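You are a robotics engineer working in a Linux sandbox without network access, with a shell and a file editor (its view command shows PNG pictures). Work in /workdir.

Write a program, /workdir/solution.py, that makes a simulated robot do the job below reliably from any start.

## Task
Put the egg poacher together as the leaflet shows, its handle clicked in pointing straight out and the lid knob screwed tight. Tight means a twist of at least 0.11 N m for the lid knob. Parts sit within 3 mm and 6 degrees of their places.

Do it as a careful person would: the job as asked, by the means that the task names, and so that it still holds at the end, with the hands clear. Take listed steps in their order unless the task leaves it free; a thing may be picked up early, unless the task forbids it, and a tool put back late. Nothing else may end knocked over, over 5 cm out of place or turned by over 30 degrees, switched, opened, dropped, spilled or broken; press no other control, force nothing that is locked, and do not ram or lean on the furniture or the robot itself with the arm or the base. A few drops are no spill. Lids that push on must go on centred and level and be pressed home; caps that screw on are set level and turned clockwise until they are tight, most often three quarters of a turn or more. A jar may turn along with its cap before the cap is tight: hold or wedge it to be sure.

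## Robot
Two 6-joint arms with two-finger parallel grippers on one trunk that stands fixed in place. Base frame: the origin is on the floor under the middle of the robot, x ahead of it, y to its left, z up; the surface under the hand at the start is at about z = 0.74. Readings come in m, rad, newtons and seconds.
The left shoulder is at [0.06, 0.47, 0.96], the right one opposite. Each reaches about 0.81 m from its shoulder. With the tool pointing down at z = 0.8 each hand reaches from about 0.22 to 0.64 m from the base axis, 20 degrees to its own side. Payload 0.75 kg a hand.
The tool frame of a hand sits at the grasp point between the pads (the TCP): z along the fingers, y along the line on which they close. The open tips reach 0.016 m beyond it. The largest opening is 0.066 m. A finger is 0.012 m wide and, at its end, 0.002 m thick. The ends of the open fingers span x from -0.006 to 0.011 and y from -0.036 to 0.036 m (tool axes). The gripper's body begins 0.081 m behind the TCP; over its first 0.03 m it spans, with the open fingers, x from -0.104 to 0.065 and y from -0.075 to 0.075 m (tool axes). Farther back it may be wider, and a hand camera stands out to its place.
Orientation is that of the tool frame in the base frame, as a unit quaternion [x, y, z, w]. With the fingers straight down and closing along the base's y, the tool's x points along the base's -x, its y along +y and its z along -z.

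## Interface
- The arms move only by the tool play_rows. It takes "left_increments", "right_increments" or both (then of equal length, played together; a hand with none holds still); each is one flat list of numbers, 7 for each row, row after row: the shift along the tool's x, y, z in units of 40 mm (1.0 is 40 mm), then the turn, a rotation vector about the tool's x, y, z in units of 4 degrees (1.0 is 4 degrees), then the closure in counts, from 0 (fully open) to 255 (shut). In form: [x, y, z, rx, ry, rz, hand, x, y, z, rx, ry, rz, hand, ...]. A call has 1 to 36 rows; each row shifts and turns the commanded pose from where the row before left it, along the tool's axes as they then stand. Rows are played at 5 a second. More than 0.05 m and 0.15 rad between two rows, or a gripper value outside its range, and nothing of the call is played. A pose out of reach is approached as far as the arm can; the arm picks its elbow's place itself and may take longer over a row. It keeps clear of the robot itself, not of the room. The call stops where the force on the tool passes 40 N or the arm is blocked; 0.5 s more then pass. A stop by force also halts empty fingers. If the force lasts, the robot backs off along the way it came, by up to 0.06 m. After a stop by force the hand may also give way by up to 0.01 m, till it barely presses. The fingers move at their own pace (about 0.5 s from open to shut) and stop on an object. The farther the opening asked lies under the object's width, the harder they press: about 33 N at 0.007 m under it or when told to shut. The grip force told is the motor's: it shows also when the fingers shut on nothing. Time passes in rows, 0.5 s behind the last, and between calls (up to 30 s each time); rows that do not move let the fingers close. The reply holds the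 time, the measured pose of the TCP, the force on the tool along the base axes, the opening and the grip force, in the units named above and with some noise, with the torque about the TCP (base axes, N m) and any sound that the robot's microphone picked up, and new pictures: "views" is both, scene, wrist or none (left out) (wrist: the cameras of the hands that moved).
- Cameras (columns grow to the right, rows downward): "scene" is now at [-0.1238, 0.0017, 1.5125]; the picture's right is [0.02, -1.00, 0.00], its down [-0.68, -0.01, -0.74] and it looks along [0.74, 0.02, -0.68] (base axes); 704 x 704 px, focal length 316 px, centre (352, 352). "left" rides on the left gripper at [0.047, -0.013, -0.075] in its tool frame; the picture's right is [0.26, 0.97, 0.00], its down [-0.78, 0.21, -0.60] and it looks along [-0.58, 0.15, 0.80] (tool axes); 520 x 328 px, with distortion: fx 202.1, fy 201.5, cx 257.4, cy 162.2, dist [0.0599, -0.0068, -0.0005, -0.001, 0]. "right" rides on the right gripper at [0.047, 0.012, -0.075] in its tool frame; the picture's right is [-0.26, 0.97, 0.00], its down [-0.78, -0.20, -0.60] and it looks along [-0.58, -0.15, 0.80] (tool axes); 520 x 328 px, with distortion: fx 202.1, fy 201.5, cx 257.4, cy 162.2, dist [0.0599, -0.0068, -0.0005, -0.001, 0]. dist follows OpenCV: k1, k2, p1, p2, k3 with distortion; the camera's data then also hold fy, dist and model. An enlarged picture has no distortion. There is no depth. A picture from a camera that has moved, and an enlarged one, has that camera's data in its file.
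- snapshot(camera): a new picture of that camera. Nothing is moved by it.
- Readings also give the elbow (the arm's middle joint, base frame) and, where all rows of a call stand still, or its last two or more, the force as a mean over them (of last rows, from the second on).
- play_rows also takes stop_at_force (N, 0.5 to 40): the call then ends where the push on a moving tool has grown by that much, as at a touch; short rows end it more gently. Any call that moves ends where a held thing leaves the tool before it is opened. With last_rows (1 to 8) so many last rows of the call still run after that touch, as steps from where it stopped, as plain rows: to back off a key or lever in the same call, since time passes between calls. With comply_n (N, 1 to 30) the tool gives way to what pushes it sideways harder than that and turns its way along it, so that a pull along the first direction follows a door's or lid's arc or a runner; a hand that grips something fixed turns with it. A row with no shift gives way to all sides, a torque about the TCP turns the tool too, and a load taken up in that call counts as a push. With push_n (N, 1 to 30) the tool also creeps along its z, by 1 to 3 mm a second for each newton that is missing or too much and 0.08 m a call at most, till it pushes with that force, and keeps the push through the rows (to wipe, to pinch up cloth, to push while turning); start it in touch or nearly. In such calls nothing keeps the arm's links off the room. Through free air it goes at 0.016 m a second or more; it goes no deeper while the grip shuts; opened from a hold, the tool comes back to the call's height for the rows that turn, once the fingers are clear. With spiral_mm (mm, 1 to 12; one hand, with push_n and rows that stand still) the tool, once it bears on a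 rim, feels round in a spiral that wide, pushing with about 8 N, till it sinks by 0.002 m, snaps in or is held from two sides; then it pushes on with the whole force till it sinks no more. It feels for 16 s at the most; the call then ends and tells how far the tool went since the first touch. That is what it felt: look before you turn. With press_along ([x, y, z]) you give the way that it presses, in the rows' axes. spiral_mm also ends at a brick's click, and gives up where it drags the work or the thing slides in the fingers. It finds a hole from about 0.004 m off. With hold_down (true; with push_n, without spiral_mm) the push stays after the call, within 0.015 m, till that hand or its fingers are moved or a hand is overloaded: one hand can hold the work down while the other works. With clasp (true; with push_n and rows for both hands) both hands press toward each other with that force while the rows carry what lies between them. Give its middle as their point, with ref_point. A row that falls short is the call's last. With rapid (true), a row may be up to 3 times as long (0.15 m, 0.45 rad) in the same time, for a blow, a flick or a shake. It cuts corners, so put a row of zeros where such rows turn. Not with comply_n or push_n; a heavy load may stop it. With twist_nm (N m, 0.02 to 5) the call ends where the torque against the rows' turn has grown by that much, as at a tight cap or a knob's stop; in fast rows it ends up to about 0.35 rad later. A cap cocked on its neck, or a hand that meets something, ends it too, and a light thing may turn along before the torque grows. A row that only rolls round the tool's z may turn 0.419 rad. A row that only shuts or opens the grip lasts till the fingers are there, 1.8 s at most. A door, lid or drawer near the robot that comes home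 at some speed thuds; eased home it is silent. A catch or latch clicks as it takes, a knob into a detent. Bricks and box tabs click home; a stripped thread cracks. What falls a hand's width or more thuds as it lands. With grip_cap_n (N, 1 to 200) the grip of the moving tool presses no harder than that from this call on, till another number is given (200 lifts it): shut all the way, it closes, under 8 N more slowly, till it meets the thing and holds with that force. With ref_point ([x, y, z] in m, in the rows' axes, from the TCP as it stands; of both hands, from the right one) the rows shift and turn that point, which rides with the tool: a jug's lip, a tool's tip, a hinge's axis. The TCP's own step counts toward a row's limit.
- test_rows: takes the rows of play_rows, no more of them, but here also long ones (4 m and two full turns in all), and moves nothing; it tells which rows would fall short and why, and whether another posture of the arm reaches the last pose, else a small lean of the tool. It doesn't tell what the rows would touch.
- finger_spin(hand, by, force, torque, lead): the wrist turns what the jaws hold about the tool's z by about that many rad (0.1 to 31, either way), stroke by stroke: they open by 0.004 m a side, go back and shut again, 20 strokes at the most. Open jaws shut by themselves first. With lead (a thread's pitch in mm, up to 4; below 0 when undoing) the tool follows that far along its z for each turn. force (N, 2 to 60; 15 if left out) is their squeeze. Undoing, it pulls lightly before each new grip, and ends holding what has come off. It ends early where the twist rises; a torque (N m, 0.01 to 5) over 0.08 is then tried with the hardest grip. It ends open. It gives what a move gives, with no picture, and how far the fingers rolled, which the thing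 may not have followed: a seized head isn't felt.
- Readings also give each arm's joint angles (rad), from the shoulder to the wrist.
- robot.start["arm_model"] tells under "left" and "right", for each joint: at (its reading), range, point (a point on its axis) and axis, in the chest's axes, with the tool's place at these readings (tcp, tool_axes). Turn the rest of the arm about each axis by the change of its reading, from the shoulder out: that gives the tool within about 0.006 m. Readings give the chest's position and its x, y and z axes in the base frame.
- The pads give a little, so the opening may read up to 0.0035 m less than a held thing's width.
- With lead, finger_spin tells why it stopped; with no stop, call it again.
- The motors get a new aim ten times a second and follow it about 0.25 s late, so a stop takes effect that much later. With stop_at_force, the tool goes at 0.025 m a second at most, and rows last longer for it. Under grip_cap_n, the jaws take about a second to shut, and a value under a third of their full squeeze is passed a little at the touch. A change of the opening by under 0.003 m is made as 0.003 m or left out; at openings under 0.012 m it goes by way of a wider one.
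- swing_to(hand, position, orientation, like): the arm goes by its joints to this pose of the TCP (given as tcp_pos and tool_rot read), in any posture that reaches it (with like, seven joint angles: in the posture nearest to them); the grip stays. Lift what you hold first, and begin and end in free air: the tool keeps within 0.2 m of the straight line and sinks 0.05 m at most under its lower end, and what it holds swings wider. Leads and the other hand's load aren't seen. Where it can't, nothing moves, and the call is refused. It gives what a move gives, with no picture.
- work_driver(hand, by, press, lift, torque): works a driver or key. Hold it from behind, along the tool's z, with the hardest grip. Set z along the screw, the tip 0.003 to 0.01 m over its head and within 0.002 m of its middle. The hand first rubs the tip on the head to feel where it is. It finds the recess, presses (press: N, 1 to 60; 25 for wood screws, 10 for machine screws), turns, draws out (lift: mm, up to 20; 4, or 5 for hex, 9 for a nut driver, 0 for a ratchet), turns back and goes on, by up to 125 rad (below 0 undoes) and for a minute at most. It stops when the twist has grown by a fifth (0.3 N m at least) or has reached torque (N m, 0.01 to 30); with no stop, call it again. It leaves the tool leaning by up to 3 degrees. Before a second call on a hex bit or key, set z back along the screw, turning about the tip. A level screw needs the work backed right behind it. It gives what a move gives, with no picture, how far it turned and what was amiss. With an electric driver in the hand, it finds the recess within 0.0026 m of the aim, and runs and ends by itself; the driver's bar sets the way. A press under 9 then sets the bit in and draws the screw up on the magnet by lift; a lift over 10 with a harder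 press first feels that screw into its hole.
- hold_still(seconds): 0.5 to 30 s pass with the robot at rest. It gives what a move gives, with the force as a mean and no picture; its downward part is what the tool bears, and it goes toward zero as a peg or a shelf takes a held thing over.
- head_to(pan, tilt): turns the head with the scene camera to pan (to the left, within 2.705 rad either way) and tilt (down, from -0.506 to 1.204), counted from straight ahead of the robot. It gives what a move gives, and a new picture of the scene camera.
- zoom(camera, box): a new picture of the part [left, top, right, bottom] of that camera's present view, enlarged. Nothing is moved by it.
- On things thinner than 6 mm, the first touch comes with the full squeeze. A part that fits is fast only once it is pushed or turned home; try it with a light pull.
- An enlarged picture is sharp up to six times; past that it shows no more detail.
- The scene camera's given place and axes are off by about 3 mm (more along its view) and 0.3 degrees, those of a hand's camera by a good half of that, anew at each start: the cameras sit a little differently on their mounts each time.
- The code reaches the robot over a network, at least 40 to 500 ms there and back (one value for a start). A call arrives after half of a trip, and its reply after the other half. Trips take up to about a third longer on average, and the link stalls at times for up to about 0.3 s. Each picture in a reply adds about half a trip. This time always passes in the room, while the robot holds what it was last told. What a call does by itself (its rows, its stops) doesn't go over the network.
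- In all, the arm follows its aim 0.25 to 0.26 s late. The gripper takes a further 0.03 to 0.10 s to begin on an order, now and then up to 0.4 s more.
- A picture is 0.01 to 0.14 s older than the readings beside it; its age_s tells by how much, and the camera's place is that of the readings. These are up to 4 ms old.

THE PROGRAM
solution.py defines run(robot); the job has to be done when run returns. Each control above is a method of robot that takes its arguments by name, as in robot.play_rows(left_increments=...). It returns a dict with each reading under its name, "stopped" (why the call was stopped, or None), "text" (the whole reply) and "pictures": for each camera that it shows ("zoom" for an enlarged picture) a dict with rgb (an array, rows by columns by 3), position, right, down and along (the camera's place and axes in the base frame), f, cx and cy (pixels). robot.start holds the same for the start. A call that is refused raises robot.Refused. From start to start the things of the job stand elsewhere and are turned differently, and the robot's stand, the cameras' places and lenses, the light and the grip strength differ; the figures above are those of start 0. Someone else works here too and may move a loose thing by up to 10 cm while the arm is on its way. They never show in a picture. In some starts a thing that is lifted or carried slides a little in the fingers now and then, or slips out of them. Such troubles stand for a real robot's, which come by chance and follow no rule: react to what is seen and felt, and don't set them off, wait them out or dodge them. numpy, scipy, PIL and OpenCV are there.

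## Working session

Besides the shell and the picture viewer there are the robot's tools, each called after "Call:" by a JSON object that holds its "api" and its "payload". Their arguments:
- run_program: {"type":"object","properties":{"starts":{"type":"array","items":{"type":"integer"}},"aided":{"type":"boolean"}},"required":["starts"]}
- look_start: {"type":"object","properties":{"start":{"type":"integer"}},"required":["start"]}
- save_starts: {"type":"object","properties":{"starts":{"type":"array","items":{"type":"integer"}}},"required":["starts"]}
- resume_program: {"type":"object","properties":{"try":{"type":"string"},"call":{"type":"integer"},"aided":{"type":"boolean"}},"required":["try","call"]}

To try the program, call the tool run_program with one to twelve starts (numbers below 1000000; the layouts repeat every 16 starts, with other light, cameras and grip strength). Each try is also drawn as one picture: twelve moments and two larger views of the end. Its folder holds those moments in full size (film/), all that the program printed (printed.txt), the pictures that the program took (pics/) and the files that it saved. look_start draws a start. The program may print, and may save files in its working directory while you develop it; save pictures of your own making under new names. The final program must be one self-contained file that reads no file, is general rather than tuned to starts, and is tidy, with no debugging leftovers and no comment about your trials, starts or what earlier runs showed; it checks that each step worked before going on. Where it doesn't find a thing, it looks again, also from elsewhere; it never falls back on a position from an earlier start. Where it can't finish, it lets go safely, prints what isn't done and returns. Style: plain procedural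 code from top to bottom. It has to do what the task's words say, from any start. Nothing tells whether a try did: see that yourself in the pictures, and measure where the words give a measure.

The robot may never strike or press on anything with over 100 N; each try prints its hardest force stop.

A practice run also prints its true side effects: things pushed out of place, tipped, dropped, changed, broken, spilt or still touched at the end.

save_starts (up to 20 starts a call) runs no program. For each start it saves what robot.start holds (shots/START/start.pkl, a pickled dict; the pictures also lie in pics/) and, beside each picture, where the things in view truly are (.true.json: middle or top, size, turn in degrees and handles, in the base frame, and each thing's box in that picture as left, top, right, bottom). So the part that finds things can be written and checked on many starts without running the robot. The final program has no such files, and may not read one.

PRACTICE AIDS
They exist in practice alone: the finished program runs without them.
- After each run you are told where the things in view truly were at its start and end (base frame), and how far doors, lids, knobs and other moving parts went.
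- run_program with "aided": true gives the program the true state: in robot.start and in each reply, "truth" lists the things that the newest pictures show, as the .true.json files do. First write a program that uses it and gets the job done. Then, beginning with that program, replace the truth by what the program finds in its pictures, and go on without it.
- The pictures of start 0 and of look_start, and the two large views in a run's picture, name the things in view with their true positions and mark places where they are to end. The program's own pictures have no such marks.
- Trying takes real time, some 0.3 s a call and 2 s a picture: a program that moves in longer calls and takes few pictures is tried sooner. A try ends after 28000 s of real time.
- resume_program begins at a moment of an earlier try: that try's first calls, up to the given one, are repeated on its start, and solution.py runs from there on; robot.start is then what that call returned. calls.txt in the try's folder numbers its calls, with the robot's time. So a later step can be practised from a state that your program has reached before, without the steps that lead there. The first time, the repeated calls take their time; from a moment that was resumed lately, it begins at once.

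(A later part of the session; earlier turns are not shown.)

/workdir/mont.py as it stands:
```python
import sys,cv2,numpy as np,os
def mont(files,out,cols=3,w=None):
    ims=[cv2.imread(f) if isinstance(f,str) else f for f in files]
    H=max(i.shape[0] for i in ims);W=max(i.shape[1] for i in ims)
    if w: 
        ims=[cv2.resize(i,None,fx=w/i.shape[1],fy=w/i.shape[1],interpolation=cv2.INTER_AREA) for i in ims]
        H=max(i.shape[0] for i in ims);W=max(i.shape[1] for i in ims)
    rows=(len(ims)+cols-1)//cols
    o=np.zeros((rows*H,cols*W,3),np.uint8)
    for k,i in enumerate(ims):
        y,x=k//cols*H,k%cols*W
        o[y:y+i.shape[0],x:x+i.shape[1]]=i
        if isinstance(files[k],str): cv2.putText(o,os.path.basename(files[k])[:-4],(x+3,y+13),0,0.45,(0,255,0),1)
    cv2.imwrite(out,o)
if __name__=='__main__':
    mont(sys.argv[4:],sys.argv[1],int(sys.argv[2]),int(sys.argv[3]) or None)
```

```bash
cd /workdir && cat src/f_plans.py src/g_handling.py
```

```text
# ---------------------------------------------------------------- choosing grips and places

HANDLE_SEAT = frame(np.array([117.3, 0, 22.6]) * MM)
GRIPPER = np.array([(x, y, z) for z, xs, ys in [(16, (-2, 10), (0, 2)), (6, (-4, 12), (0, 6)), (-4, (-5, 13), (0, 10)),
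                                                (-14, (-7, 4, 15), (0, 14)), (-28, (-12, 3, 18), (0, 20)),
                                                (-42, (-17, 2, 21), (0, 26)), (-81, (-104, -50, 10, 65), (-10, 42))]
                    for x in xs for y in ys]) * MM
HARD = 25


def grips(name):
    """The ways to take a part: the tool's poses in the part's frame, the part's width there and each way's cost."""
    part, tilts = PARTS[name], range(-10, 46, 5)
    if part is PAN:
        ways = [(100 * heading(a) + 53 * UP, a + turn, tilt, 3, 0)
                for a in range(30, 331, 10) for turn in (90, -90) for tilt in range(0, 31, 10)]
    elif part is HANDLE:
        ways = [((2, 0, 21.5), 180, tilt, 22.5, 0) for tilt in range(-30, 31, 10)]
    elif part is CUP:
        ways = [((28.8, 0, 36.5), a, tilt, 3.2 if a % 180 else 16, 0 if a % 180 else 3)
                for a in (0, 90, 180, 270) for tilt in range(-30, 31, 5)]
    elif part is KNOB:
        ways = [((0, 0, 17), a, tilt, 40.6, 0) for a in range(15, 360, 30) for tilt in (-60, -45, -30, -15, 0, 15, 30)]
    else:
        height, width = (20, 18) if part is INSERT else (48, 28)
        ways = [((0, 0, height), a, tilt, width, 0) for a in range(0, 360, 15) for tilt in tilts]
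    poses = [frame(np.array(point) * MM) @ spin(turn) @ spin(-tilt, [0, 1, 0]) @ DOWN @ frame(-PADS)
             for point, turn, tilt, _, _ in ways]
    return np.array(poses), np.array([way[3] for way in ways]) * MM, np.array([way[4] for way in ways])


def strain(job, hand, poses, openings, posts):
    """How awkward each pose of the tool is: too far, too near, leaning, twisted or close to things."""
    arm = arm_of(hand, poses) + 35 * MM * UP
    far = np.linalg.norm(arm, axis=-1) + 0.2 * job.lean[hand][0]
    cost = (np.maximum(far - 0.582, 0) / (7 * MM)) ** 2 + (np.maximum(0.2 - np.hypot(*arm.T[:2]).T, 0) / 0.01) ** 2
    roll = np.abs(roll_of(hand, poses))
    cost += ((180 - tilt_of(poses)) / 20) ** 2 + (roll / 150) ** 2 + (np.maximum(roll - 150, 0) / 3) ** 2
    for side in (1, -1):
        hull = (GRIPPER + np.asarray(openings)[..., None, None] * [0, 0.5, 0]) * [1, side, 1]
        points = hull @ np.swapaxes(poses[..., :3, :3], -1, -2) + poses[..., None, :3, 3]
        clear = points[..., 2] - surface_under(job, points)
        for x, y, top, radius in posts:
            beside = np.hypot(points[..., 0] - x, points[..., 1] - y) - radius
            clear = np.minimum(clear, np.maximum(beside, points[..., 2] - top))
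        cost += (np.maximum(6 * MM - clear.min(-1), 0) / (1.5 * MM)) ** 2
    return cost


def seats(job, name):
    """The poses in which a part is assembled as the leaflet shows, all equally good."""
    pan = job.places["pan"]
    if name == "handle":
        return np.array([pan @ HANDLE_SEAT])
    if name == "insert":
        return np.array([pan @ frame(42.5 * MM * UP) @ spin(a) for a in range(0, 360, 90)])
    if name in CUPS:
        holes = [job.places["insert"] @ spin(a) @ frame([52 * MM, 0, -22 * MM]) for a in range(45, 360, 90)]
        filled = [job.places[cup][:3, 3] for cup in CUPS if cup in job.seated and cup != name]
        return np.array([T for T in holes if all(np.linalg.norm(T[:3, 3] - point) > 0.03 for point in filled)])
    base = pan @ frame(51 * MM * UP) if name == "lid" else job.places["lid"] @ frame(55 * MM * UP)
    return np.array([base @ spin(a) for a in range(0, 360, 15)])


def obstacles(job, name, T):
    """The posts that the fingers must keep off when a part is at T. Over the pan, the pan itself is not one."""
    over_pan = "pan" in job.places and np.linalg.norm((T - job.places["pan"])[:2, 3]) < 0.125
    return posts_round(job, name, *(["pan", *job.seated] if over_pan else []))


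def choose_grip(job, hand, name, goals, upright=False):
    """The easiest way for a hand to take a part to one of the goals: its cost, the tool's pose in the part's frame,
    the part's width in the fingers and the goal. Upright asks for the tool to be along the part's axis."""
    poses, widths, costs = grips(name)
    here, openings = job.places[name], widths + 14 * MM
    costs = costs + strain(job, hand, here @ poses, openings, obstacles(job, name, here))
    costs = costs + upright * 100 * (180 - tilt_of(poses))
    best = np.argsort(costs)[:40]
    ends = strain(job, hand, goals[:, None] @ poses[best], openings[best], obstacles(job, name, goals[0]))
    turning = (wrap(yaw_of(goals) - yaw_of(here)) / 120) ** 2
    total = costs[best] + ends + turning[:, None]
    goal, way = np.unravel_index(total.argmin(), total.shape)
    return SimpleNamespace(cost=total.min(), pose=poses[best[way]], width=widths[best[way]], goal=goals[goal])


def room(own, shifts, posts):
    """The least distance in plan between some posts, moved by each of the shifts, and other posts."""
    apart = own[:, None, :2] + shifts[:, None, None, :2] - posts[:, :2]
    return (np.linalg.norm(apart, axis=-1) - own[:, None, 3] - posts[:, 3]).min((1, 2))


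def from_shoulder(hand, points):
    return np.linalg.norm((points - SHOULDER[hand])[..., :2], axis=-1)


def cheapest(job, name, cost, room_to):
    """The best of some choices, and the small parts that are in its way. room_to gives each choice's distance to
    the posts of a thing; a small part in the way adds to the cost, and anything else rules the choice out."""
    cost = cost + 1000 * (room_to("rests", posts_at(BOARD, job.board)) < 8 * MM)
    crowding = {}
    for other, T in job.places.items():
        if other != name and not (name == "pan" and other in job.seated):
            space = room_to(other, posts_at(PARTS[other], T))
            if PARTS[other].radius < 50 * MM and other not in job.seated and PARTS[name].radius > 50 * MM:
                crowding[other] = space < 20 * MM
                cost = cost + 5 * crowding[other]
            else:
                cost = cost + (np.maximum((14 if name == "pan" else 30) * MM - space, 0) / (2 * MM)) ** 2
    best = cost.argmin()
    return best, [other for other in crowding if crowding[other][best]]


def work_spot(job):
    """Where on the board the right hand can work on the pan from above: the pan's pose there, the small parts to
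    be cleared away first, and the room to be kept free for it."""
    pan = job.places["pan"]
    shifts = grid(0.25, 0.25, 4 * MM).reshape(-1, 3)
    shifts = shifts[(inside_board(job, pan[:3, 3] + shifts) > 72 * MM) & (from_shoulder("right", pan[:3, 3] + shifts) < 0.56)]
    body, handle = posts_at(PAN, pan), posts_at(HANDLE, pan @ HANDLE_SEAT)

    def room_to(other, posts):
        way = np.min([room(body, share * shifts, posts) for share in (0.25, 0.5, 0.75, 1)], axis=0)
        return way if other in ("rests", "handle") else np.minimum(way, room(handle, shifts, posts))

    cost = (np.maximum(from_shoulder("right", pan[:3, 3] + shifts) - 0.495, 0) / 0.012) ** 2
    best, crowd = cheapest(job, "pan", cost + 20 * np.linalg.norm(shifts, axis=1), room_to)
    shift = np.r_[shifts[best], 0]
    return moved(pan, shifts[best]), crowd, np.vstack([body + share * shift for share in (0, 0.5, 1)] + [handle + shift])


def free_spot(job, hand, name, kept_free=()):
    """Where a hand can stand a part within the right hand's reach: the part's poses there and the small parts to be
    cleared away first."""
    part, here = PARTS[name], carry(job.places[name], PARTS[name].middle)
    big = part.radius > 50 * MM
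    spots = (WORK_AREA + grid(0.24, 0.55, 8 * MM)).reshape(-1, 3)
    edge = inside_board(job, spots)
    spots = spots[((edge > (45 if big else 30) * MM) | (edge < -part.radius - 10 * MM)) & (spots[:, 0] > 0.23 + part.radius)]
    own = np.array([[0, 0, 0, part.radius]])
    easy, scale = (0.58, 0.04) if big else (0.52, 0.015)
    cost = 8 * np.linalg.norm(spots - here, axis=1)
    for arm in {hand, "right"}:
        far = from_shoulder(arm, spots)
        cost += (np.maximum(far - easy, 0) / scale) ** 2 + (np.maximum(0.28 - far, 0) / 0.01) ** 2
    if len(kept_free):
        cost += (np.maximum(32 * MM - room(own, spots, kept_free), 0) / (2 * MM)) ** 2
    best, crowd = cheapest(job, name, cost, lambda other, posts: room(own, spots, posts))
    level = float(surface_under(job, spots[best]))
    return np.array([resting(part, spin(a), spots[best], level) for a in range(0, 360, 15)]), crowd


# ---------------------------------------------------------------- taking and placing

def way_in(hand, T):
    """The line on which to come down to a pose of the tool: from a little farther out, so that shoulder and elbow
    both keep turning, and along the gap between the fingers."""
    way = UP + 0.12 * heading(bearing(hand, T))
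    return unit(way - T[2, 1] * T[:3, 1])


def take_hold(job, hand, name, goals, upright=False):
    """Looks at a part from close by and grips it in a way that suits one of the goals. Tells which goal."""
    job.opening[hand] = OPEN
    for _ in range(3):
        grip, assumed = choose_grip(job, hand, name, goals, upright), job.places[name]
        travel(job, hand, assumed @ grip.pose @ frame(-65 * MM * UP))
        sight(job, hand, name)
        if np.linalg.norm(gap(assumed, job.places[name])[3:]) < np.radians(10):
            break
    T = job.places[name] @ grip.pose
    follow(job, hand, [moved(T, 40 * MM * unit(way_in(hand, T) - T[:3, 2]))], 10 * MM)
    sight(job, hand, name, finely=True)
    T = job.places[name] @ grip.pose
    set_fingers(job, hand, grip.width + 16 * MM)
    if np.linalg.norm(lower(job, hand, T, way_in(hand, T))) > 4 * MM:
        raise Mishap(f"the {hand} hand does not get down to the {name}")
    opening = set_fingers(job, hand, 0.0)
    if not -5.5 * MM < opening - grip.width < 2.5 * MM:
        raise Mishap(f"the {hand} hand has missed the {name}")
    job.held[hand] = name
    job.grasp[hand] = frame(within(tool(job, hand), T)[:3, 3] * [1, 0, 1]) @ np.linalg.inv(grip.pose)
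    return grip.goal


def pick_up(job, hand, name, goals, upright=False):
    goal = take_hold(job, hand, name, goals, upright)
    rise_to(job, hand, moved(tool(job, hand), 55 * MM * UP - 10 * MM * heading(bearing(hand, tool(job, hand)))))
    sight_load(job, hand)
    return goal


def holding(job, hand, T):
    """The tool's pose that puts what it holds at T."""
    return T @ np.linalg.inv(job.grasp[hand])


def let_go(job, hand):
    """Opens the fingers a little and draws them up and away."""
    name, T = job.held[hand], tool(job, hand)
    if name:
        job.places[name], job.held[hand] = T @ job.grasp[hand], None
    follow(job, hand, [moved(T, 5 * MM * UP)])
    set_fingers(job, hand, job.now[hand + "_opening"] + 16 * MM)
    out = moved(T, 40 * MM * way_in(hand, T))
    follow(job, hand, [out, moved(out, 30 * MM * UP)], 10 * MM)
    job.opening[hand] = OPEN


def set_down(job, hand, goal):
    """Stands what a hand holds on the table."""
    travel(job, hand, moved(holding(job, hand, goal), 60 * MM * UP))
    sight_load(job, hand)
    lower(job, hand, moved(holding(job, hand, goal), 8 * MM * UP), UP)
    sink(job, hand, 24 * MM)
    let_go(job, hand)


def shift(job, name, kept_free=()):
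    """Stands a part where the right hand can easily take it, or first clears that place."""
    choices = []
    for hand in ("right", "left"):
        goals, crowd = free_spot(job, hand, name, kept_free)
        grip = choose_grip(job, hand, name, goals)
        choices.append((grip.cost, hand, goals, crowd))
    _, hand, goals, crowd = min(choices)
    if crowd:
        shift(job, crowd[0], posts_at(PARTS[name], goals[0]))
    else:
        set_down(job, hand, pick_up(job, hand, name, goals))


def draw_pan(job, goal):
    """Slides the pan over the board by its rim."""
    take_hold(job, "right", "pan", goal[None])
    way = gap(job.places["pan"], goal)[:3] * [1, 1, 0]
    end = moved(tool(job, "right"), way)
    count = 1 + int(np.linalg.norm(way) / (30 * MM))
    for k in range(count):
        follow(job, "right", [moved(end, way * ((k + 1) / count - 1))], 8 * MM)
    let_go(job, "right")
```

```bash
cd /workdir && cat src/h_steps.py dev_tail.py build.py x3.py lg.sh cl.sh ed.py rs.py
```

```text
# ---------------------------------------------------------------- the leaflet's steps

def base_of(name):
    """The part that a part is put onto."""
    return "insert" if name in CUPS else "lid" if name == "knob" else "pan"


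def look_at_seat(job, name, T):
    """Measures the place of what a part goes onto. The empty hand looks from nearly the posture T in which it will
    come back with the part, so that the arm's errors cancel, but drawn back so far that its camera sees the whole."""
    base = base_of(name)
    back = unit(T[:3, 0] * [1, 1, 0])
    view = moved(T, 60 * MM * UP + np.clip((job.places[base][:3, 3] - T[:3, 3]) @ back + 55 * MM, 0, 80 * MM) * back)
    travel(job, "right", moved(view, 30 * MM * UP))
    sight(job, "right", base)
    follow(job, "right", [view], 10 * MM)
    sight(job, "right", base)


def fetch(job, name):
    """Picks a part up with the right hand, having looked at its seat. Tells the seat."""
    base, upright = base_of(name), name == "knob"
    grip = choose_grip(job, "right", name, seats(job, name), upright)
    seat = within(job.places[base], grip.goal)
    look_at_seat(job, name, grip.goal @ grip.pose)
    lean = job.lean["right"]
    pick_up(job, "right", name, (job.places[base] @ seat)[None], upright)
    job.lean["right"] = lean
    return job.places[base] @ seat


def bring_over(job, seat):
    """Holds the part in the right hand just over the mouth of its seat."""
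    mouth = moved(seat, (MOUTH[job.held["right"]] + 4 * MM) * UP)
    way = UP + 0.12 * heading(bearing("right", holding(job, "right", mouth)))
    for _ in range(3):
        start = moved(holding(job, "right", mouth), 60 * MM * way)
        (rise_to if np.linalg.norm(gap(start, tool(job, "right"))[:2]) < 0.03 else travel)(job, "right", start)
        sight_load(job, "right")
        if np.linalg.norm(lower(job, "right", holding(job, "right", mouth), way)[:2]) < 1.1 * MM:
            break


MOUTH = {"handle": 12.4 * MM, "insert": 15.5 * MM, **dict.fromkeys(CUPS, 20 * MM), "lid": 7 * MM, "knob": 12 * MM}


def height_over(job, seat):
    return (tool(job, "right") @ job.grasp["right"])[2, 3] - seat[2, 3]


def downward(job):
    return [float(v) for v in -tool(job, "right")[2, :3]]


def lay_in(job, name):
    """Lays the insert, a cup or the lid into its seat."""
    seat = fetch(job, name)
    bring_over(job, seat)
    sink(job, "right", height_over(job, seat) + 8 * MM)
    watch(job, name, seat)
    let_go(job, "right")
    job.seated[name] = within(job.places["pan"], seat)


def fit_handle(job):
    seat = fetch(job, "handle")
    bring_over(job, seat)
    sink(job, "right", height_over(job, seat))
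    watch(job, "handle", seat)
    for force in (6, 10, 14, 18, 22, 26):
        play(job, "right", np.zeros((8, 6)), push_n=force, press_along=downward(job))
        watch(job, "handle", seat)
        if "heard" in job.now["text"]:
            break
    let_go(job, "right")
    job.seated["handle"] = HANDLE_SEAT


def screw_on_knob(job):
    seat = fetch(job, "knob")
    bring_over(job, seat)
    sink(job, "right", height_over(job, seat))
    watch(job, "knob", seat)
    act(job, "finger_spin", hand="right", by=20, force=15, torque=0.2, lead=1.0)
    watch(job, "knob", seat)
    let_go(job, "right")
    job.seated["knob"] = within(job.places["pan"], seat)


def next_step(job):
    """Does the next thing that the leaflet asks for, or that makes way for it."""
    if from_shoulder("right", job.places["pan"][:3, 3]) > 0.535:
        goal, crowd, kept_free = work_spot(job)
        if crowd:
            return shift(job, crowd[0], kept_free)
        return draw_pan(job, goal)
    name = next(name for name in PARTS if name != "pan" and name not in job.seated)
    choices = [cup for cup in CUPS if cup not in job.seated] if name in CUPS else [name]
    cost, name = min((choose_grip(job, "right", name, seats(job, name), name == "knob").cost, name) for name in choices)
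    if cost > HARD:
        shift(job, name)
    elif name == "handle":
        fit_handle(job)
    elif name == "knob":
        screw_on_knob(job)
    else:
        lay_in(job, name)


def clearness(pic, name, T):
    return edge_strength(pic, *outline(pic, PARTS[name], T)[1:])


def survey(job):
    """Parks the hands and brings the places of all parts up to date."""
    for hand in SHOULDER:
        park(job, hand)
    overview = zoom_on(job, WORK_AREA + np.array([-1, 1])[:, None] * [*WORK_HALF, 0], 0)
    job.board = find_board(overview).pose
    job.places = {name: T for name, (T, clear) in job.surveyed.items()
                  if name not in job.seated and clearness(overview, name, T) > 0.8 * clear}
    for name in ("pan", "insert", "lid", "handle", *CUPS, "knob"):
        if name == "pan" and job.seated:
            job.places[name] = job.surveyed[name][0]
        if name not in job.places and not find(job, overview, name):
            raise Mishap(f"the {name} is not to be seen")
        if name == "pan":
            put(job, "pan", job.places["pan"])
    job.surveyed = {name: (T, clearness(overview, name, T)) for name, T in job.places.items()}


def begin(robot):
    job = SimpleNamespace(robot=robot, now=robot.start, places={}, surveyed={}, seated={}, mount={}, mount_told={},
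                          lens={}, descent={}, grasp={}, held=dict.fromkeys(SHOULDER), opening=dict.fromkeys(SHOULDER, OPEN),
                          lean=dict.fromkeys(SHOULDER, np.zeros(2)),
                          lean_spread=dict.fromkeys(SHOULDER, np.radians(4) ** 2 * np.eye(2)))
    for hand in SHOULDER:
        measure_mount(job, hand, robot.start["pictures"][hand])
    job.scene = act(job, "head_to", pan=-0.1, tilt=0.86)["pictures"]["scene"]
    return job


def run(robot):
    job = begin(robot)
    while len(job.seated) < len(PARTS) - 1:
        survey(job)
        next_step(job)
    survey(job)
# ======================= development only =======================
import pickle, os, sys, time, traceback, functools, copy
sys.path.insert(0, '/workdir')
np.set_printoptions(precision=3, suppress=True, linewidth=200)
_log = open('log.txt', 'w'); _n = [0]; _depth = [0]; _last = {}; _pn = [0]; _t0 = time.time()
_calls = open('calls.pkl', 'wb'); os.makedirs('d', exist_ok=True)
def L(*a):
    _print('  ' * _depth[0] + ' '.join(str(x) for x in a), file=_log, flush=True)
import builtins; _print = builtins.print
def print(*a):
    L('PRINT', *a); _print(*a)
def _show(T): return f"{np.round(T[:3,3]*1000,1)} yaw {yaw_of(T):.1f} ax {np.round(np.degrees(np.arcsin(T[:2,2])),1)}"
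def _over(pic, items, covers=(), text='', s=1):
    im = np.ascontiguousarray(pic['rgb'][:, :, ::-1]); im = cv2.resize(im, None, fx=s, fy=s, interpolation=cv2.INTER_CUBIC)
    for k, (part, T) in enumerate(items):
        P, u, n = outline(pic, part, T, covers)
        for v, o in zip(u, usable(pic, u)):
            if abs(v).max() < 2000: cv2.circle(im, tuple(int(round(((x + .5) * s - .5) * 16)) for x in v), 10, [(0, 255, 0), (255, 255, 0), (255, 0, 255)][k % 3] if o else (0, 0, 255), -1, cv2.LINE_AA, 4)
    cv2.putText(im, text, (3, im.shape[0] - 6), 0, 0.45, (0, 0, 0), 3); cv2.putText(im, text, (3, im.shape[0] - 6), 0, 0.45, (0, 255, 0), 1)
    return im
def _slim(pic): return {k: v for k, v in pic.items() if k not in ('image', 'tensor')}
def _state(job): return copy.deepcopy({k: v for k, v in vars(job).items() if k not in ('robot',)})
class _Robot:
    def __init__(s, r): s._r = r; s.start = r.start; s.Refused = r.Refused
    def __getattr__(s, name):
        def call(**k):
            _n[0] += 1
            r = getattr(s._r, name)(**k); _last['reply'] = r
            pickle.dump((_n[0], name, k, {a: b for a, b in r.items() if a not in ('pictures', 'truth')}), _calls); _calls.flush()
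            if r.get('truth'): _last['truth'] = r['truth']
            if name in ('zoom', 'snapshot'): return r
            h = 'left' if 'left_increments' in k or k.get('hand') == 'left' else 'right'
            rows = np.array(k.get(h + '_increments', [0] * 7)).reshape(-1, 7)
            extra = [l for l in r['text'].split('\n') if l.strip() and not l.startswith(('left_', 'right_', 'chest', 'head', 'time', 'left joints', 'right joints'))]
            opt = {a: b for a, b in k.items() if a not in ('views', h + '_increments', 'hand')}
            T = frame(r[h + '_tcp_pos'], Rotation.from_quat(r[h + '_tool_rot']).as_rotvec())
            L(f"#{_n[0]} t{r['time']:.0f} {name[:4]} {h[0]} n{len(rows)} d{np.round(T[:3,:3] @ rows[:, :3].sum(0) * 40, 1)} g{rows[-1, 6]:.0f} -> {_show(T @ DOWN)} F{np.round(r[h + '_ft_force'], 1)} M{np.round(r[h + '_ft_torque'], 2)} op {r[h + '_opening'] * 1000:.1f}", opt or '', r['stopped'] or '', ' | '.join(extra))
            return r
        return call
def _wrap(name, after=None, before=None):
    f = globals()[name]
    @functools.wraps(f)
    def g(job, *a, **k):
        L('>', name, *[x if isinstance(x, str) else _show(x) if getattr(x, 'shape', 0) == (4, 4) else f'{x:.4f}' if isinstance(x, float) else '' for x in a]); _depth[0] += 1
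        st = before(job, *a) if before else None; r = None
        try:
            r = f(job, *a, **k); return r
        finally:
            if after: after(job, st, r, *a)
            _depth[0] -= 1
    globals()[name] = g
def _keep(name, key):
    f = globals()[name]
    def g(*a, **k):
        _last[key] = f(*a, **k); return _last[key]
    globals()[name] = g
_keep('hand_picture', 'pic'); _keep('zoom_on', 'zoom'); _keep('refine', 'fit')
def _dump(job, st, name, T, tag, pic, covers=()):
    _pn[0] += 1; f = f"d/{_pn[0]:03d}_{tag}_{name.replace(' ', '')}"
    sc = refine(pic, PARTS[name], T, T, loose(.01, .01, .01), covers, (2,)).score
    cv2.imwrite(f + '.jpg', _over(pic, [(PARTS[name], T)], covers, f'{f[2:]} {sc:.2f}'))
    pickle.dump({'pic': _slim(pic), 'job': st, 'T': T, 'now': {k: v for k, v in job.now.items() if k != 'pictures'}, 'truth': _last.get('truth')}, open(f + '.pkl', 'wb'))
    return f'{f} score {sc:.2f}'
def _light(job, *a):
    s = _state(job); s.pop('scene', None); s['now'] = {k: v for k, v in s['now'].items() if k != 'pictures'}; return s
def _a_sight(job, st, r, hand, name, *a):
    T = job.places[name]; d = gap(st['places'][name], T)
    L(_dump(job, st, name, T, 'see', _last['pic'], covers_of(job, name)), _show(T), 'moved', np.round(d[:3] * 1000, 1), np.round(np.degrees(d[3:]), 1), 'lean', np.round(np.degrees(job.lean[hand]), 1))
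def _a_load(job, st, r, hand, *a):
    name = st['held'][hand]; d = gap(frame(-PADS) @ st['grasp'][hand], frame(-PADS) @ job.grasp[hand])
    L(_dump(job, st, name, _last['pic']['tool'] @ job.grasp[hand], 'load', _last['pic']), 'grasp changed', np.round(d[:3] * 1000, 1), np.round(np.degrees(d[3:]), 1))
def _a_exam(job, st, r, ov, name, *a):
    if r is not None: L(_dump(job, st, name, r.pose, 'exam', _last['zoom'], covers_of(job, name)), _show(r.pose), f'{r.score:.2f}')
def _b_survey(job):
    pickle.dump(_state(job), open(f'd/state_{_n[0]}.pkl', 'wb')); L('STATE', _n[0], f'real {time.time() - _t0:.0f}s')
_wrap('sight', _a_sight, _light); _wrap('sight_load', _a_load, _light); _wrap('examine', _a_exam, _light); _wrap('survey', None, _b_survey)
_wrap('lower', lambda job, st, r, *a: L('short', None if r is None else np.round(r * 1000, 1)))
for _f in ('take_hold', 'sink', 'let_go', 'set_down', 'shift', 'draw_pan', 'lay_in', 'fit_handle', 'screw_on_knob', 'fetch', 'bring_over'): _wrap(_f)
def watch(job, name, seat):
    pic = close_up(job, 'pan', job.places['pan']); _pn[0] += 1; f = f"d/{_pn[0]:03d}_watch_{name.replace(' ', '')}"
    cv2.imwrite(f + '.jpg', _over(pic, [], (), f[2:]))
    L(f, 'off seat', np.round(gap(seat, tool(job, 'right') @ job.grasp['right']) * [1000, 1000, 1000, 57, 57, 57], 1), *[f"{t['name'].split()[-1]}{t['centre']}y{t['yaw']}t{t['tilt']}" for t in _last.get('truth', []) if t['name'].split()[-1] in ('pan', name.split()[0]) and np.linalg.norm(np.array(t['centre'])[:2] - seat[:2, 3]) < .15])
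_begin = begin
def begin(robot):
    if robot.start['time'] > 1:
        import glob
        def near(f):
            now = pickle.load(open(f, 'rb'))['now']; return abs(now['time'] - robot.start['time']) + 1000 * np.abs(np.subtract(now['right_tcp_pos'], robot.start['right_tcp_pos'])).sum()
        f = min(sorted(glob.glob('/workdir/runs/*/d/state_*.pkl'))[-400:], key=near); _n[0] = int(f.split('_')[-1][:-4]); L('RESUME', f, near(f))
        job = SimpleNamespace(**pickle.load(open(f, 'rb'))); job.robot = robot
        job.__dict__.setdefault('descent', {}); job.__dict__.setdefault('lens', dict.fromkeys(SHOULDER, dict(f=202., cx=257.4, cy=162.2)))
        if 'left_tcp_pos' in robot.start: job.now = robot.start
        return job
    return _begin(robot)
_run = run
def run(robot):
    try: _run(_Robot(robot))
    except Exception: L(traceback.format_exc()); print(traceback.format_exc()[-200:])
    L('END', f'real {time.time() - _t0:.0f}s')
import glob,sys
src=''.join(open(f).read() for f in sorted(glob.glob('/workdir/src/[a-y]_*.py')))
open('/workdir/main.py','w').write(src)
if len(sys.argv)>1:
    open('/workdir/solution.py','w').write(src+('' if sys.argv[1]=='final' else '\n\n'+open('/workdir/dev_tail.py').read()+(open(sys.argv[1]).read() if sys.argv[1]!='dev' else '')))

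def _run(robot):
    job = begin(robot); survey(job)
    name = 'lid' if 'cup 1' in job.seated else 'insert'
    seat = fetch(job, name)
    for off in ((0, 0), (3.5, 0), (0, 3.5), (-3.5, 0), (0, -3.5)):
        L('OFFSET', off)
        bring_over(job, moved(seat, np.r_[off, 0] * MM))
        sink(job, 'right', height_over(job, seat) + 8 * MM); watch(job, name, seat)
        if height_over(job, seat) > 4 * MM:
            sight_load(job, 'right')
            play(job, 'right', np.zeros((4, 6)), push_n=8, spiral_mm=6, press_along=downward(job))
            sight_load(job, 'right'); watch(job, name, seat)
    if name == 'lid':
        bring_over(job, seat); sink(job, 'right', height_over(job, seat) + 8 * MM); watch(job, name, seat)
        let_go(job, 'right'); job.seated[name] = within(job.places['pan'], seat); survey(job)
#!/bin/bash
# lg.sh rundir : log without the calls
grep -v '^ *#' /workdir/runs/$1*/log.txt | grep -v '> \(examine\|sight\|lower\|sink\|let_go\|take_hold\|bring\|survey\)' | sed -E 's/^ +//; s/ +/ /g; s/\[ /[/g; s/ \]/]/g; s/ax \[-?0\. -?0\.\] //; s/d\///' | cut -c1-${2:-170}
#!/bin/bash
# cl.sh run from-pattern nlines : compact calls
grep -A$3 "$2" /workdir/runs/$1*/log.txt | grep '#' | sed -E 's/^ +//; s/ +/ /g; s/\[ /[/g; s/ \]/]/g; s/ play [rl]//; s/ t[0-9]+//; s/ yaw [-0-9.]+//; s/ Mz [-0-9.]+//; s/.press_along.: \[[^]]*\]//' | cut -c1-${4:-110}
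def sub(f,a,b):
    f='/workdir/'+f; s=open(f).read(); assert s.count(a)>=1,(f,a); open(f,'w').write(s.replace(a,b))
def between(f,a,b,new):
    f='/workdir/'+f; s=open(f).read(); i=s.index(a); j=s.index(b,i+1) if b else len(s); open(f,'w').write(s[:i]+new+s[j:])
# re-run sight() offline on saved pictures:  rs.py run n1 n2 ...
from k2 import *
import main,sys,glob
def resight(run,n,finely=False):
    f=glob.glob(f'runs/{run}*/d/{n:03d}*.pkl')[0]; d=load(f); p=prepare(d['pic']); p['free']=d['pic']['free']; job=SimpleNamespace(**d['job'])
    name=f.split('_')[-1][:-4].replace('cup','cup '); hand='right' if p['read'][1,3]<0 or np.linalg.norm(toolpose(d['now'],'right')[:3,3]-p['read'][:3,3])<.01 else 'left'
    hand=min(SHOULDER,key=lambda h:np.linalg.norm(toolpose(d['now'],h)[:3,3]-p['read'][:3,3])); job.now=d['now']
    place_camera(job,hand,p); main.hand_picture=lambda *a:p; t0=time.time()
    try:
        if '_load_' in f: main.sight_load(job,hand); T=p['tool']@job.grasp[hand]
        else: main.sight(job,hand,name,'dist' not in p); T=job.places[name]
    except Mishap as e: print(n,e); T=d['T']
    sc=refine(p,PARTS[name],T,T,loose(.01,.01,.01),covers_of(job,name) if '_see_' in f else (),(2,)).score
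    print(n,name,'was',np.round(d['T'][:3,3]*1000,1),'now',show(T),f'{sc:.2f}',np.round(np.degrees(job.lean[hand]),1),f'{time.time()-t0:.1f}s')
    return over(p,[(PARTS[name],T)],covers=covers_of(job,name) if '_see_' in f else (),text=f'{n}')
if __name__=='__main__':
    mont([resight(sys.argv[1],int(n)) for n in sys.argv[2:]],'pics/m.png',3)
```

```bash
cd /workdir && grep STATE runs/015_start0/log.txt; ls runs; tail -5 runs/015_start0/calls.txt | cut -c1-200; ls runs/015_start0; cat runs/015_start0/printed.txt | tail; cat k2.py t6.py
```

```text
  STATE 461 real 613s
  STATE 680 real 1579s
002_start0
003_start0
004_start0
005_start0
006_start0
007_start0
007_start10
007_start11
007_start2
007_start4
007_start5
007_start6
007_start9
008_start0
008_start5
009_start0
010_start0
011_start0
012_start0
013_start0
014_start0
015_start0
678 1144.2 s play_rows
679 1146.1 s play_rows
680 1149.0 s play_rows
681 1153.9 s play_rows
682 1154.3 s zoom
calls.pkl
calls.txt
d
film
film.png
log.txt
pics
printed.txt
solution.py
from dv import *
import glob
def rec(n,run='010_start0'):
    d=load(glob.glob(f'runs/{run}/d/{n:03d}*.pkl')[0]); p=d['pic']; q=prepare(p); q['free']=p['free']; return q,d
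if __name__=='__main__':
    out=[]; rays=[]
    for n in (16,17,18):
        p,d=rec(n); T=d['T']; im=over(p,[(HANDLE,T)],3); out.append(im[:560,350:1000])
        rgb=p['rgb'].astype(float); m=(rgb[...,0]>1.6*rgb[...,1])&(rgb[...,0]>1.6*rgb[...,2])&(rgb[...,0]>50)
        c=project(p,carry(T,[[.018,0,.032]]))[0]; yy,xx=np.mgrid[:328,:520]; m&=np.hypot(xx-c[0],yy-c[1])<25
        print(n,c,xx[m].mean(),yy[m].mean(),np.sqrt(m.sum()/np.pi),np.linalg.norm(carry(T,[.018,0,.032])-p['position']))
    mont(out,'pics/m.png',3)
from dv import *
import json,glob
# plan-only simulation from the true layouts
def layout(s):
    P={}; k=0; ts={}
    for f in glob.glob(f'shots/{s}/pics/*.true.json'):
        d=json.load(open(f)); d=d if isinstance(d,list) else d.get('things',d)
        for t in d: ts[(t['name'],tuple(t['centre']))]=t
    for t in ts.values():
        n=t['name'].split()[-1]
        if n=='cup': k+=1; n=f'cup {k}'
        if n in PARTS and n!='pan': P[n]=resting(PARTS[n],spin(t['yaw']),t['centre'],t['centre'][2]-t['size'][2]/2)
    h=carry(P['handle'],HANDLE.middle); b=np.array([h[0]+.125,h[1]+.268,.752]); P['pan']=frame(b+[.04,.045,0])@spin(-90)
    return frame(b),P
if __name__=='__main__':
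  for s in range(16):
    board,P=layout(s); t0=time.time()
    job=SimpleNamespace(board=board,places=P,seated={},lean={'left':np.zeros(2),'right':np.zeros(2)}); log=[]
    def shift(n,keep=()):
        best=None
        for h in('right','left'):
            G,cr=free_spot(job,h,n,keep); g=choose_grip(job,h,n,G)
            if best is None or g.cost<best[1].cost: best=(h,g,cr)
        h,g,cr=best
        if cr: return shift(cr[0],posts_at(PARTS[n],g.goal))
        log.append(f"{n[0]+n[-1]}>{h[0]}({g.goal[0,3]:.2f},{g.goal[1,3]:.2f})c{g.cost:.0f}"); P[n]=g.goal
    for _ in range(6):
        T,cr,keep=work_spot(job)
        if not cr: break
        shift(cr[0],keep)
    g=choose_grip(job,'right','pan',T[None]); log.append(f"PAN({T[0,3]:.3f},{T[1,3]:.3f})r{from_shoulder('right',T[:3,3]):.3f}c{g.cost:.0f}"); P['pan']=T
    for st in ('handle','insert',*['cup']*4,'lid','knob'):
        for _ in range(5):
            gs={n:choose_grip(job,'right',n,seats(job,n),n=='knob') for n in P if n.startswith(st) and n not in job.seated}
            if not gs: break
            n=min(gs,key=lambda n:gs[n].cost); g=gs[n]
            if g.cost<HARD:
                P[n]=g.goal; job.seated[n]=within(P['pan'],g.goal); log.append(f"{n[0]+n[-1]}:{g.cost:.0f}/t{180-tilt_of(g.pose):.0f}"+('T' if abs(g.width-.016)<1e-4 else '')); break
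            shift(n)
    print(s,' '.join(log),f'{time.time()-t0:.0f}s')
```

View /workdir/start0/pics/000_scene.png

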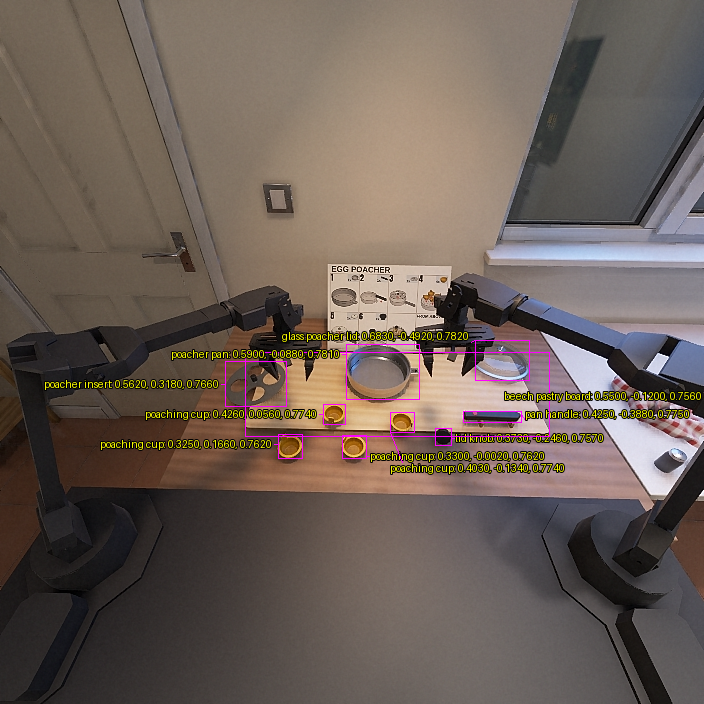

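```bash
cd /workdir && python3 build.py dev
```

```text
(no output)
```

Call:
{"api": "resume_program", "payload": {"try": "015_start0", "call": 680, "aided": true}}

```text
start 0: the program ran to its end; ended at 1254 s after 48 calls; force stops 0; side effects: none; picture: runs/016_start0/film.png
truly, at the start (base frame, m): poacher insert middle [0.562, 0.318, 0.766], turned -122.0 degrees; poaching cup middle [0.426, 0.056, 0.774], turned 170.0 degrees; poaching cup middle [0.325, 0.166, 0.762], turned 41.0 degrees; poaching cup middle [0.33, -0.002, 0.762], turned 60.0 degrees; poaching cup middle [0.403, -0.134, 0.774], turned -114.0 degrees; glass poacher lid middle [0.683, -0.492, 0.782], turned -144.0 degrees; lid knob middle [0.373, -0.246, 0.757], turned -115.0 degrees; pan handle middle [0.425, -0.388, 0.775], turned -90.0 degrees; beech pastry board middle [0.55, -0.12, 0.756], turned -90.0 degrees; poacher pan middle [0.59, -0.088, 0.781], turned -90.0 degrees
truly, at the end (base frame, m): poacher insert middle [0.525, -0.232, 0.808], turned -175.0 degrees; poaching cup middle [0.486, -0.199, 0.795], turned 142.0 degrees; poaching cup middle [0.558, -0.191, 0.795], turned 47.0 degrees; poaching cup middle [0.565, -0.265, 0.795], turned -39.0 degrees; poaching cup middle [0.492, -0.271, 0.795], turned -131.0 degrees; glass poacher lid middle [0.525, -0.232, 0.836], turned -130.0 degrees; lid knob middle [0.536, -0.264, 0.86], turned -138.0 degrees; pan handle middle [0.539, -0.417, 0.791], turned -86.0 degrees; pepper pot middle [0.305, -0.805, 0.773], turned -90.0 degrees; salt pot middle [0.305, -0.885, 0.773], turned -90.0 degrees
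```

```bash
cd /workdir && sed -E 's/^ +//; s/ +/ /g; s/\[ /[/g; s/ \]/]/g' runs/016_start0/log.txt | cut -c1-260
```

```text
RESUME /workdir/runs/015_start0/d/state_680.pkl 0.6999999999999229
> survey
STATE 680 real 962s
#681 t1154 play r n20 d[-365. -293.9 118.6] g0 -> [216.4 -579. 1050.7] yaw -0.3 ax [-5.5 -0.7] F[1.7 -1. 1.] M[-0.19 -0.09 -0.02] op 66.0 
> screw_on_knob
> fetch knob
#683 t1160 play r n21 d[244.6 355.3 -84.4] g0 -> [461.3 -225.6 970.] yaw -1.1 ax [-1.4 -1.9] F[-6.5 -3.9 -1.5] M[0.03 -0.18 0.01] op 66.0 
> sight right lid
d/001_see_lid score 0.64 [523.6 -227.6 802.4] yaw 14.2 ax [0. 0.] moved [6.1 -3.5 -0.3] [0. 0. 0.4] lean [2. -1.8]
#685 t1162 play r n4 d[1.3 2.9 -25.3] g0 -> [464.5 -220.7 948.6] yaw -1.7 ax [-1.3 -2.7] F[0.9 0.6 2.4] M[-0.14 0.12 0.01] op 66.0 
> sight right lid
d/002_see_lid score 0.67 [525.2 -227.6 803.] yaw 15.5 ax [0. 0.] moved [1.6 0. 0.7] [0. 0. 1.3] lean [1.4 -2.3]
> take_hold right knob 
#687 t1168 play r n18 d[-117.7 18.1 -217.4] g0 -> [303.9 -230.4 807.2] yaw -22.7 ax [-54.9 8.3] F[-1.5 -2.4 2.9] M[-0.03 -0.08 -0.13] op 66.0 
> sight right knob
d/003_see_knob score 0.67 [370.5 -245.3 739.] yaw 2.5 ax [-56.7 7.5] moved [-6.1 -7.9 -13.2] [-6.3 -0.1 3.6] lean [1.4 -2.3]
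#689 t1170 play r n5 d[28.1 -7.5 -14.6] g0 -> [329.4 -237. 792.] yaw -15.6 ax [-56. 8.4] F[-1.4 -1.7 2.6] M[-0.03 -0.13 -0.11] op 66.0 
> sight right knob
d/004_see_knob score 0.43 [371.1 -246.9 740.] yaw 2.0 ax [-56.8 7.] moved [0.6 -1.6 1.] [0.8 -0.1 -0.] lean [1.4 -2.3]
#691 t1173 play r n4 d[0. 0. 0.] g36 -> [329.6 -236.3 790.3] yaw -15.4 ax [-55.9 8.4] F[-1.4 -2.8 2.8] M[0.03 0.08 -0.03] op 57.0 
> lower right [350.5 -244.2 757.8] yaw -3.7 ax [56.8 -7.] 
#692 t1175 play r n4 d[19.7 -6.3 -9.6] g36 -> [348.6 -242.8 782.1] yaw -16.0 ax [-56.4 8.4] F[-1.6 -2.3 2.6] M[-0.04 -0.14 -0.11] op 57.0 
#693 t1176 play r n2 d[2.3 -0.6 -7.3] g36 -> [350.9 -243.1 774.6] yaw -15.9 ax [-56.4 8.2] F[-1.7 -2.3 4.5] M[-0.06 -0.12 -0.1] op 57.0 
#694 t1178 play r n2 d[0.1 -0.5 -5.] g36 -> [351.9 -243.2 769.9] yaw -16.1 ax [-56.6 7.9] F[-1. -1.1 3.1] M[0. -0.01 -0.07] op 57.0 
#695 t1179 play r n2 d[-0.8 -0.5 -3.6] g36 -> [350.7 -244.3 764.5] yaw -16.3 ax [-56.3 8.] F[-1.8 -2.1 3.9] M[0.01 0.11 -0.01] op 57.0 
#696 t1180 play r n2 d[-0. 0.2 -2.5] g36 -> [351. -244.3 762.6] yaw -16.3 ax [-56.2 7.9] F[-0.9 -3.3 3.4] M[0.07 0.18 -0.04] op 57.0 
#697 t1181 play r n2 d[-0.3 0.1 -2.5] g36 -> [350.8 -244.2 760.1] yaw -16.3 ax [-56.3 8.1] F[-1.9 -2.1 3.7] M[0.02 0.21 -0.05] op 57.0 
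#698 t1183 play r n2 d[-0.2 -0. -2.5] g36 -> [350.7 -244.1 757.6] yaw -16.1 ax [-56.2 7.9] F[-1.2 -1.5 3.8] M[0.06 0.17 -0.03] op 57.0 
short [0.2 0.1 -0.2]
#699 t1184 play r n4 d[0. 0. 0.] g255 -> [351.7 -243.9 757.5] yaw -16.1 ax [-56.5 8.] F[-0.8 -2.8 3.4] M[0. 0.05 0.04] op 40.5 
#700 t1187 play r n7 d[-4.3 -8.6 55.1] g255 -> [347. -251.7 807.9] yaw -16.0 ax [-56.2 8.2] F[1.5 3.1 -5.] M[-0.03 -0.15 -0.05] op 40.5 
> sight_load right
d/005_load_knob score 0.50 grasp changed [-0.5 -0.1 -0.4] [-0. -1.2 0.]
> bring_over [525.2 -227.6 858.] yaw 15.5 ax [0. 0.]
#702 t1193 play r n23 d[265.1 65.5 0.8] g255 -> [533.3 -225.7 961.4] yaw 0.5 ax [1.3 -3.1] F[-9.8 -5. -4.] M[0.05 -0.18 0.] op 40.5 
> sight_load right
d/006_load_knob score 0.49 grasp changed [0.6 0.1 -0.] [0.1 4.8 0.2]
> lower right [528. -227.6 899.7] yaw 1.3 ax [3.6 0.1] 
#704 t1196 play r n4 d[0.1 0.5 -12.] g255 -> [535. -225.1 936.9] yaw 0.8 ax [-1.4 -2.2] F[11.5 5.1 -0.1] M[-0.07 0.12 0.] op 40.5 
#705 t1197 play r n3 d[-3.7 -0.9 -11.3] g255 -> [531.3 -226.6 924.9] yaw 0.2 ax [-3.2 -2.6] F[10.4 5.3 -0.7] M[-0.04 0.14 -0.01] op 40.5 
#706 t1198 play r n2 d[-1.3 -0. -7.6] g255 -> [530.2 -225.8 918.6] yaw 0.3 ax [-3.7 -2.9] F[9.9 5.3 0.] M[-0.02 0.19 -0.02] op 40.5 
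#707 t1200 play r n2 d[-0.8 -1. -5.7] g255 -> [528.4 -226.8 911.6] yaw 0.3 ax [-3.4 -2.8] F[8.6 4.8 -1.7] M[0. 0.12 0.01] op 40.5 
#708 t1201 play r n2 d[0.2 -0.3 -3.6] g255 -> [529.1 -227.7 908.5] yaw 0.3 ax [-3.9 -2.6] F[9.8 5.1 -0.4] M[-0.03 0.22 0.02] op 40.5 
#709 t1202 play r n2 d[-0.4 0.3 -2.6] g255 -> [528.6 -227.3 906.8] yaw 0.3 ax [-4. -2.8] F[8.9 5.1 -0.4] M[-0.1 0.11 0.01] op 40.5 
#710 t1204 play r n2 d[-0.2 -0.1 -2.5] g255 -> [528. -227.6 904.1] yaw 0.3 ax [-4. -2.8] F[6.6 2.5 -1.5] M[-0.09 0.05 0.03] op 40.5 
#711 t1205 play r n2 d[0. 0. -2.5] g255 -> [529. -227.1 903.8] yaw 0.3 ax [-4.2 -2.8] F[8. 3.8 -0.7] M[-0.14 0.15 0.01] op 40.5 
#712 t1206 play r n2 d[-0.7 -0.3 -2.5] g255 -> [528.1 -227.7 901.4] yaw 0.3 ax [-4.2 -2.8] F[8. 4.6 -1.4] M[-0.13 0.1 0.02] op 40.5 
#713 t1208 play r n2 d[-0.2 0. -2.5] g255 -> [527.9 -227.7 901.4] yaw 0.3 ax [-4.2 -2.8] F[2.9 1.4 -0.4] M[-0.02 0.02 -0.01] op 40.5 
#714 t1209 play r n2 d[-0.1 0. -2.5] g255 -> [527.7 -227.8 899.6] yaw 0.3 ax [-4.2 -2.9] F[5.3 3.5 0.4] M[-0.07 0.14 0.02] op 40.5 
short [-0.3 -0.2 -0.1]
> sink right 0.0159
#715 t1210 play r n2 d[-0. 0. -2.5] g255 -> [527.2 -227.4 899.6] yaw 0.3 ax [-4.2 -3.] F[-1.8 -1.4 -0.3] M[0.04 -0.16 0.] op 40.5 
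#716 t1212 play r n2 d[-0. 0. -2.5] g255 -> [527.6 -227. 899.7] yaw 0.2 ax [-4.2 -3.1] F[1.1 0.8 0.9] M[-0.14 0.15 0.01] op 40.5 
#717 t1213 play r n2 d[0. 0. -2.5] g255 -> [528.4 -226.5 899.7] yaw 0.2 ax [-4.5 -3.2] F[0. 0.4 1.] M[-0.12 0.15 0.01] op 40.5 
#718 t1214 play r n2 d[0. 0. -2.5] g255 -> [528.3 -226.6 897.1] yaw 0.2 ax [-4.7 -3.2] F[1. 0.5 2.] M[-0.12 0.11 0.02] op 40.5 
#719 t1215 play r n2 d[0. 0. -2.5] g255 -> [529.2 -226.2 896.9] yaw 0.2 ax [-4.8 -3.3] F[1.2 0.2 2.5] M[-0.1 0.15 -0.01] op 40.5 
#720 t1217 play r n2 d[0. 0. -2.5] g255 -> [529.7 -226. 896.7] yaw 0.2 ax [-5. -3.4] F[4.3 2.1 10.3] M[-0.19 0.31 0.07] op 40.5 
d/007_watch_knob off seat [2.2 1.9 13. 0.8 -1.1 0.2] knob[0.529, -0.23, 0.883]y-107.0t3 pan[0.525, -0.246, 0.781]y-85.0t0
#722 t1242 fing r n1 d[0. 0. 0.] g0 -> [520.7 -230.4 893.2] yaw -28.0 ax [-4.1 -4.3] F[-2.9 -2. 0.] M[0.08 -0.08 -0.01] op 0.0 {'by': 20, 'force': 15, 'torque': 0.2, 'lead': 1.0} the grip shut on nothing fingers rolled: 2.094 | strokes: 2 | stopped: the grip s
d/008_watch_knob off seat [-6.7 -0. 9.6 3.4 0.2 -27.8] knob[0.536, -0.264, 0.86]y-138.0t60 pan[0.525, -0.246, 0.781]y-85.0t0
> let_go right
#724 t1244 play r n2 d[0. 0. 5.] g255 -> [519.1 -230.9 893.4] yaw -27.9 ax [-3.6 -4.] F[-3.6 -1.3 -2.8] M[0.12 -0.13 0.] op 0.0 
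#725 t1246 play r n4 d[0. 0. 0.] g193 -> [519.3 -230.8 893.7] yaw -27.9 ax [-3.7 -4.] F[-1. -0.7 -1.3] M[-0.02 -0.06 0.02] op 15.9 
#726 t1248 play r n9 d[5.7 1.1 69.3] g193 -> [523.1 -229.3 953.] yaw -27.7 ax [-3.1 -3.8] F[1.3 1.1 -3.5] M[0.06 -0.18 0.02] op 15.9 
> survey
STATE 726 real 1072s
#727 t1253 play r n18 d[-206. -411.5 93.] g0 -> [219.5 -582.6 1048.5] yaw -0.0 ax [-3.9 -2.9] F[1.9 -1.5 -0.3] M[-0.18 -0.06 -0.01] op 65.5 
END real 1076s
```

View /workdir/runs/016_start0/film.png

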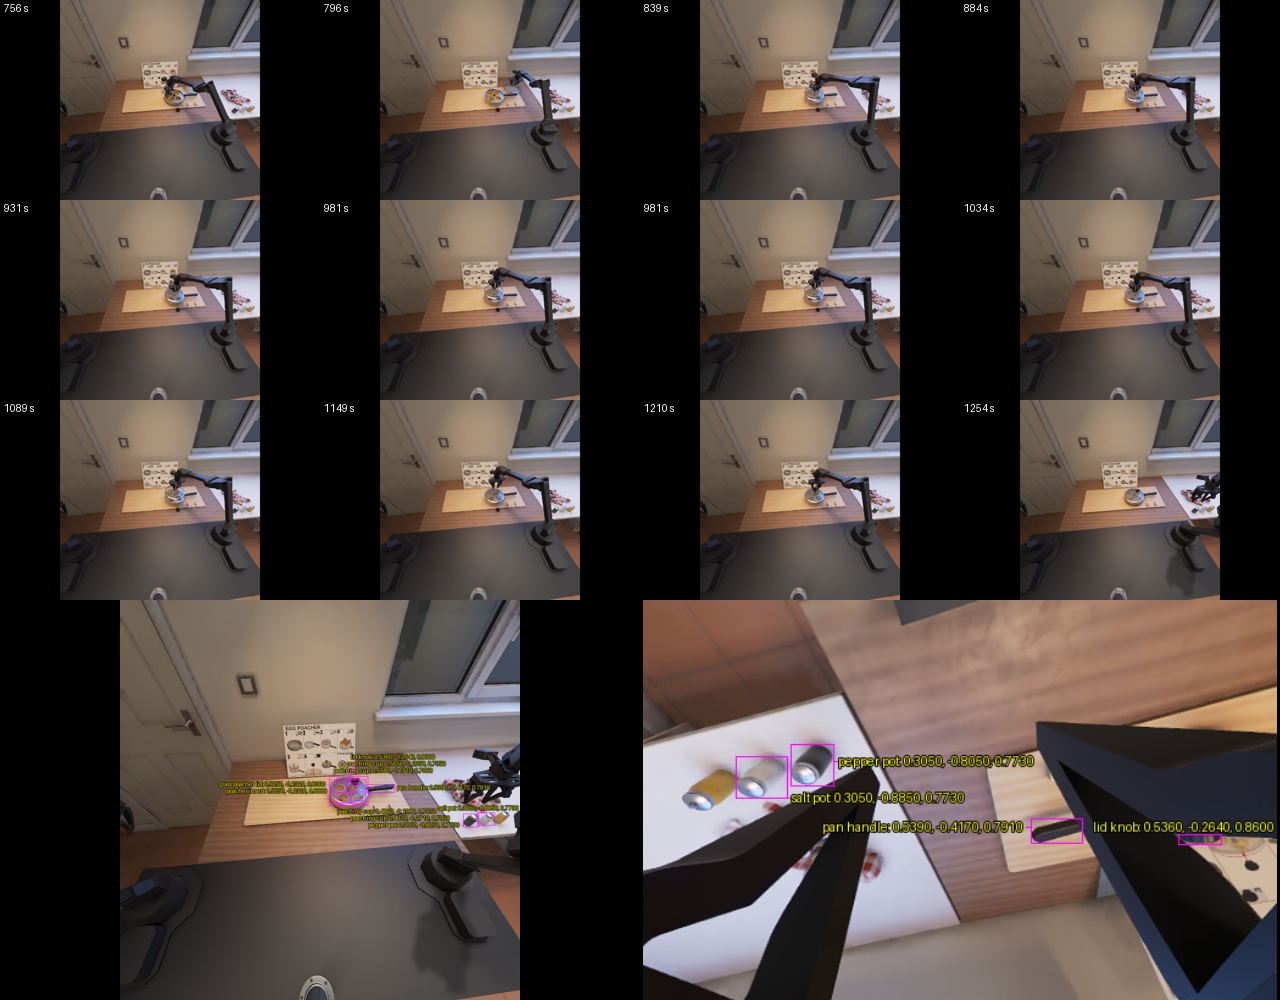

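```bash
cd /workdir && python3 mont.py pics/m.png 3 520 runs/016_start0/d/00[1-8]*.jpg && grep -a "fing" runs/016_start0/log.txt | cut -c150-
```

```text
rce': 15, 'torque': 0.2, 'lead': 1.0} the grip shut on nothing fingers rolled: 2.094 | strokes: 2 | stopped: the grip shut on nothing
```

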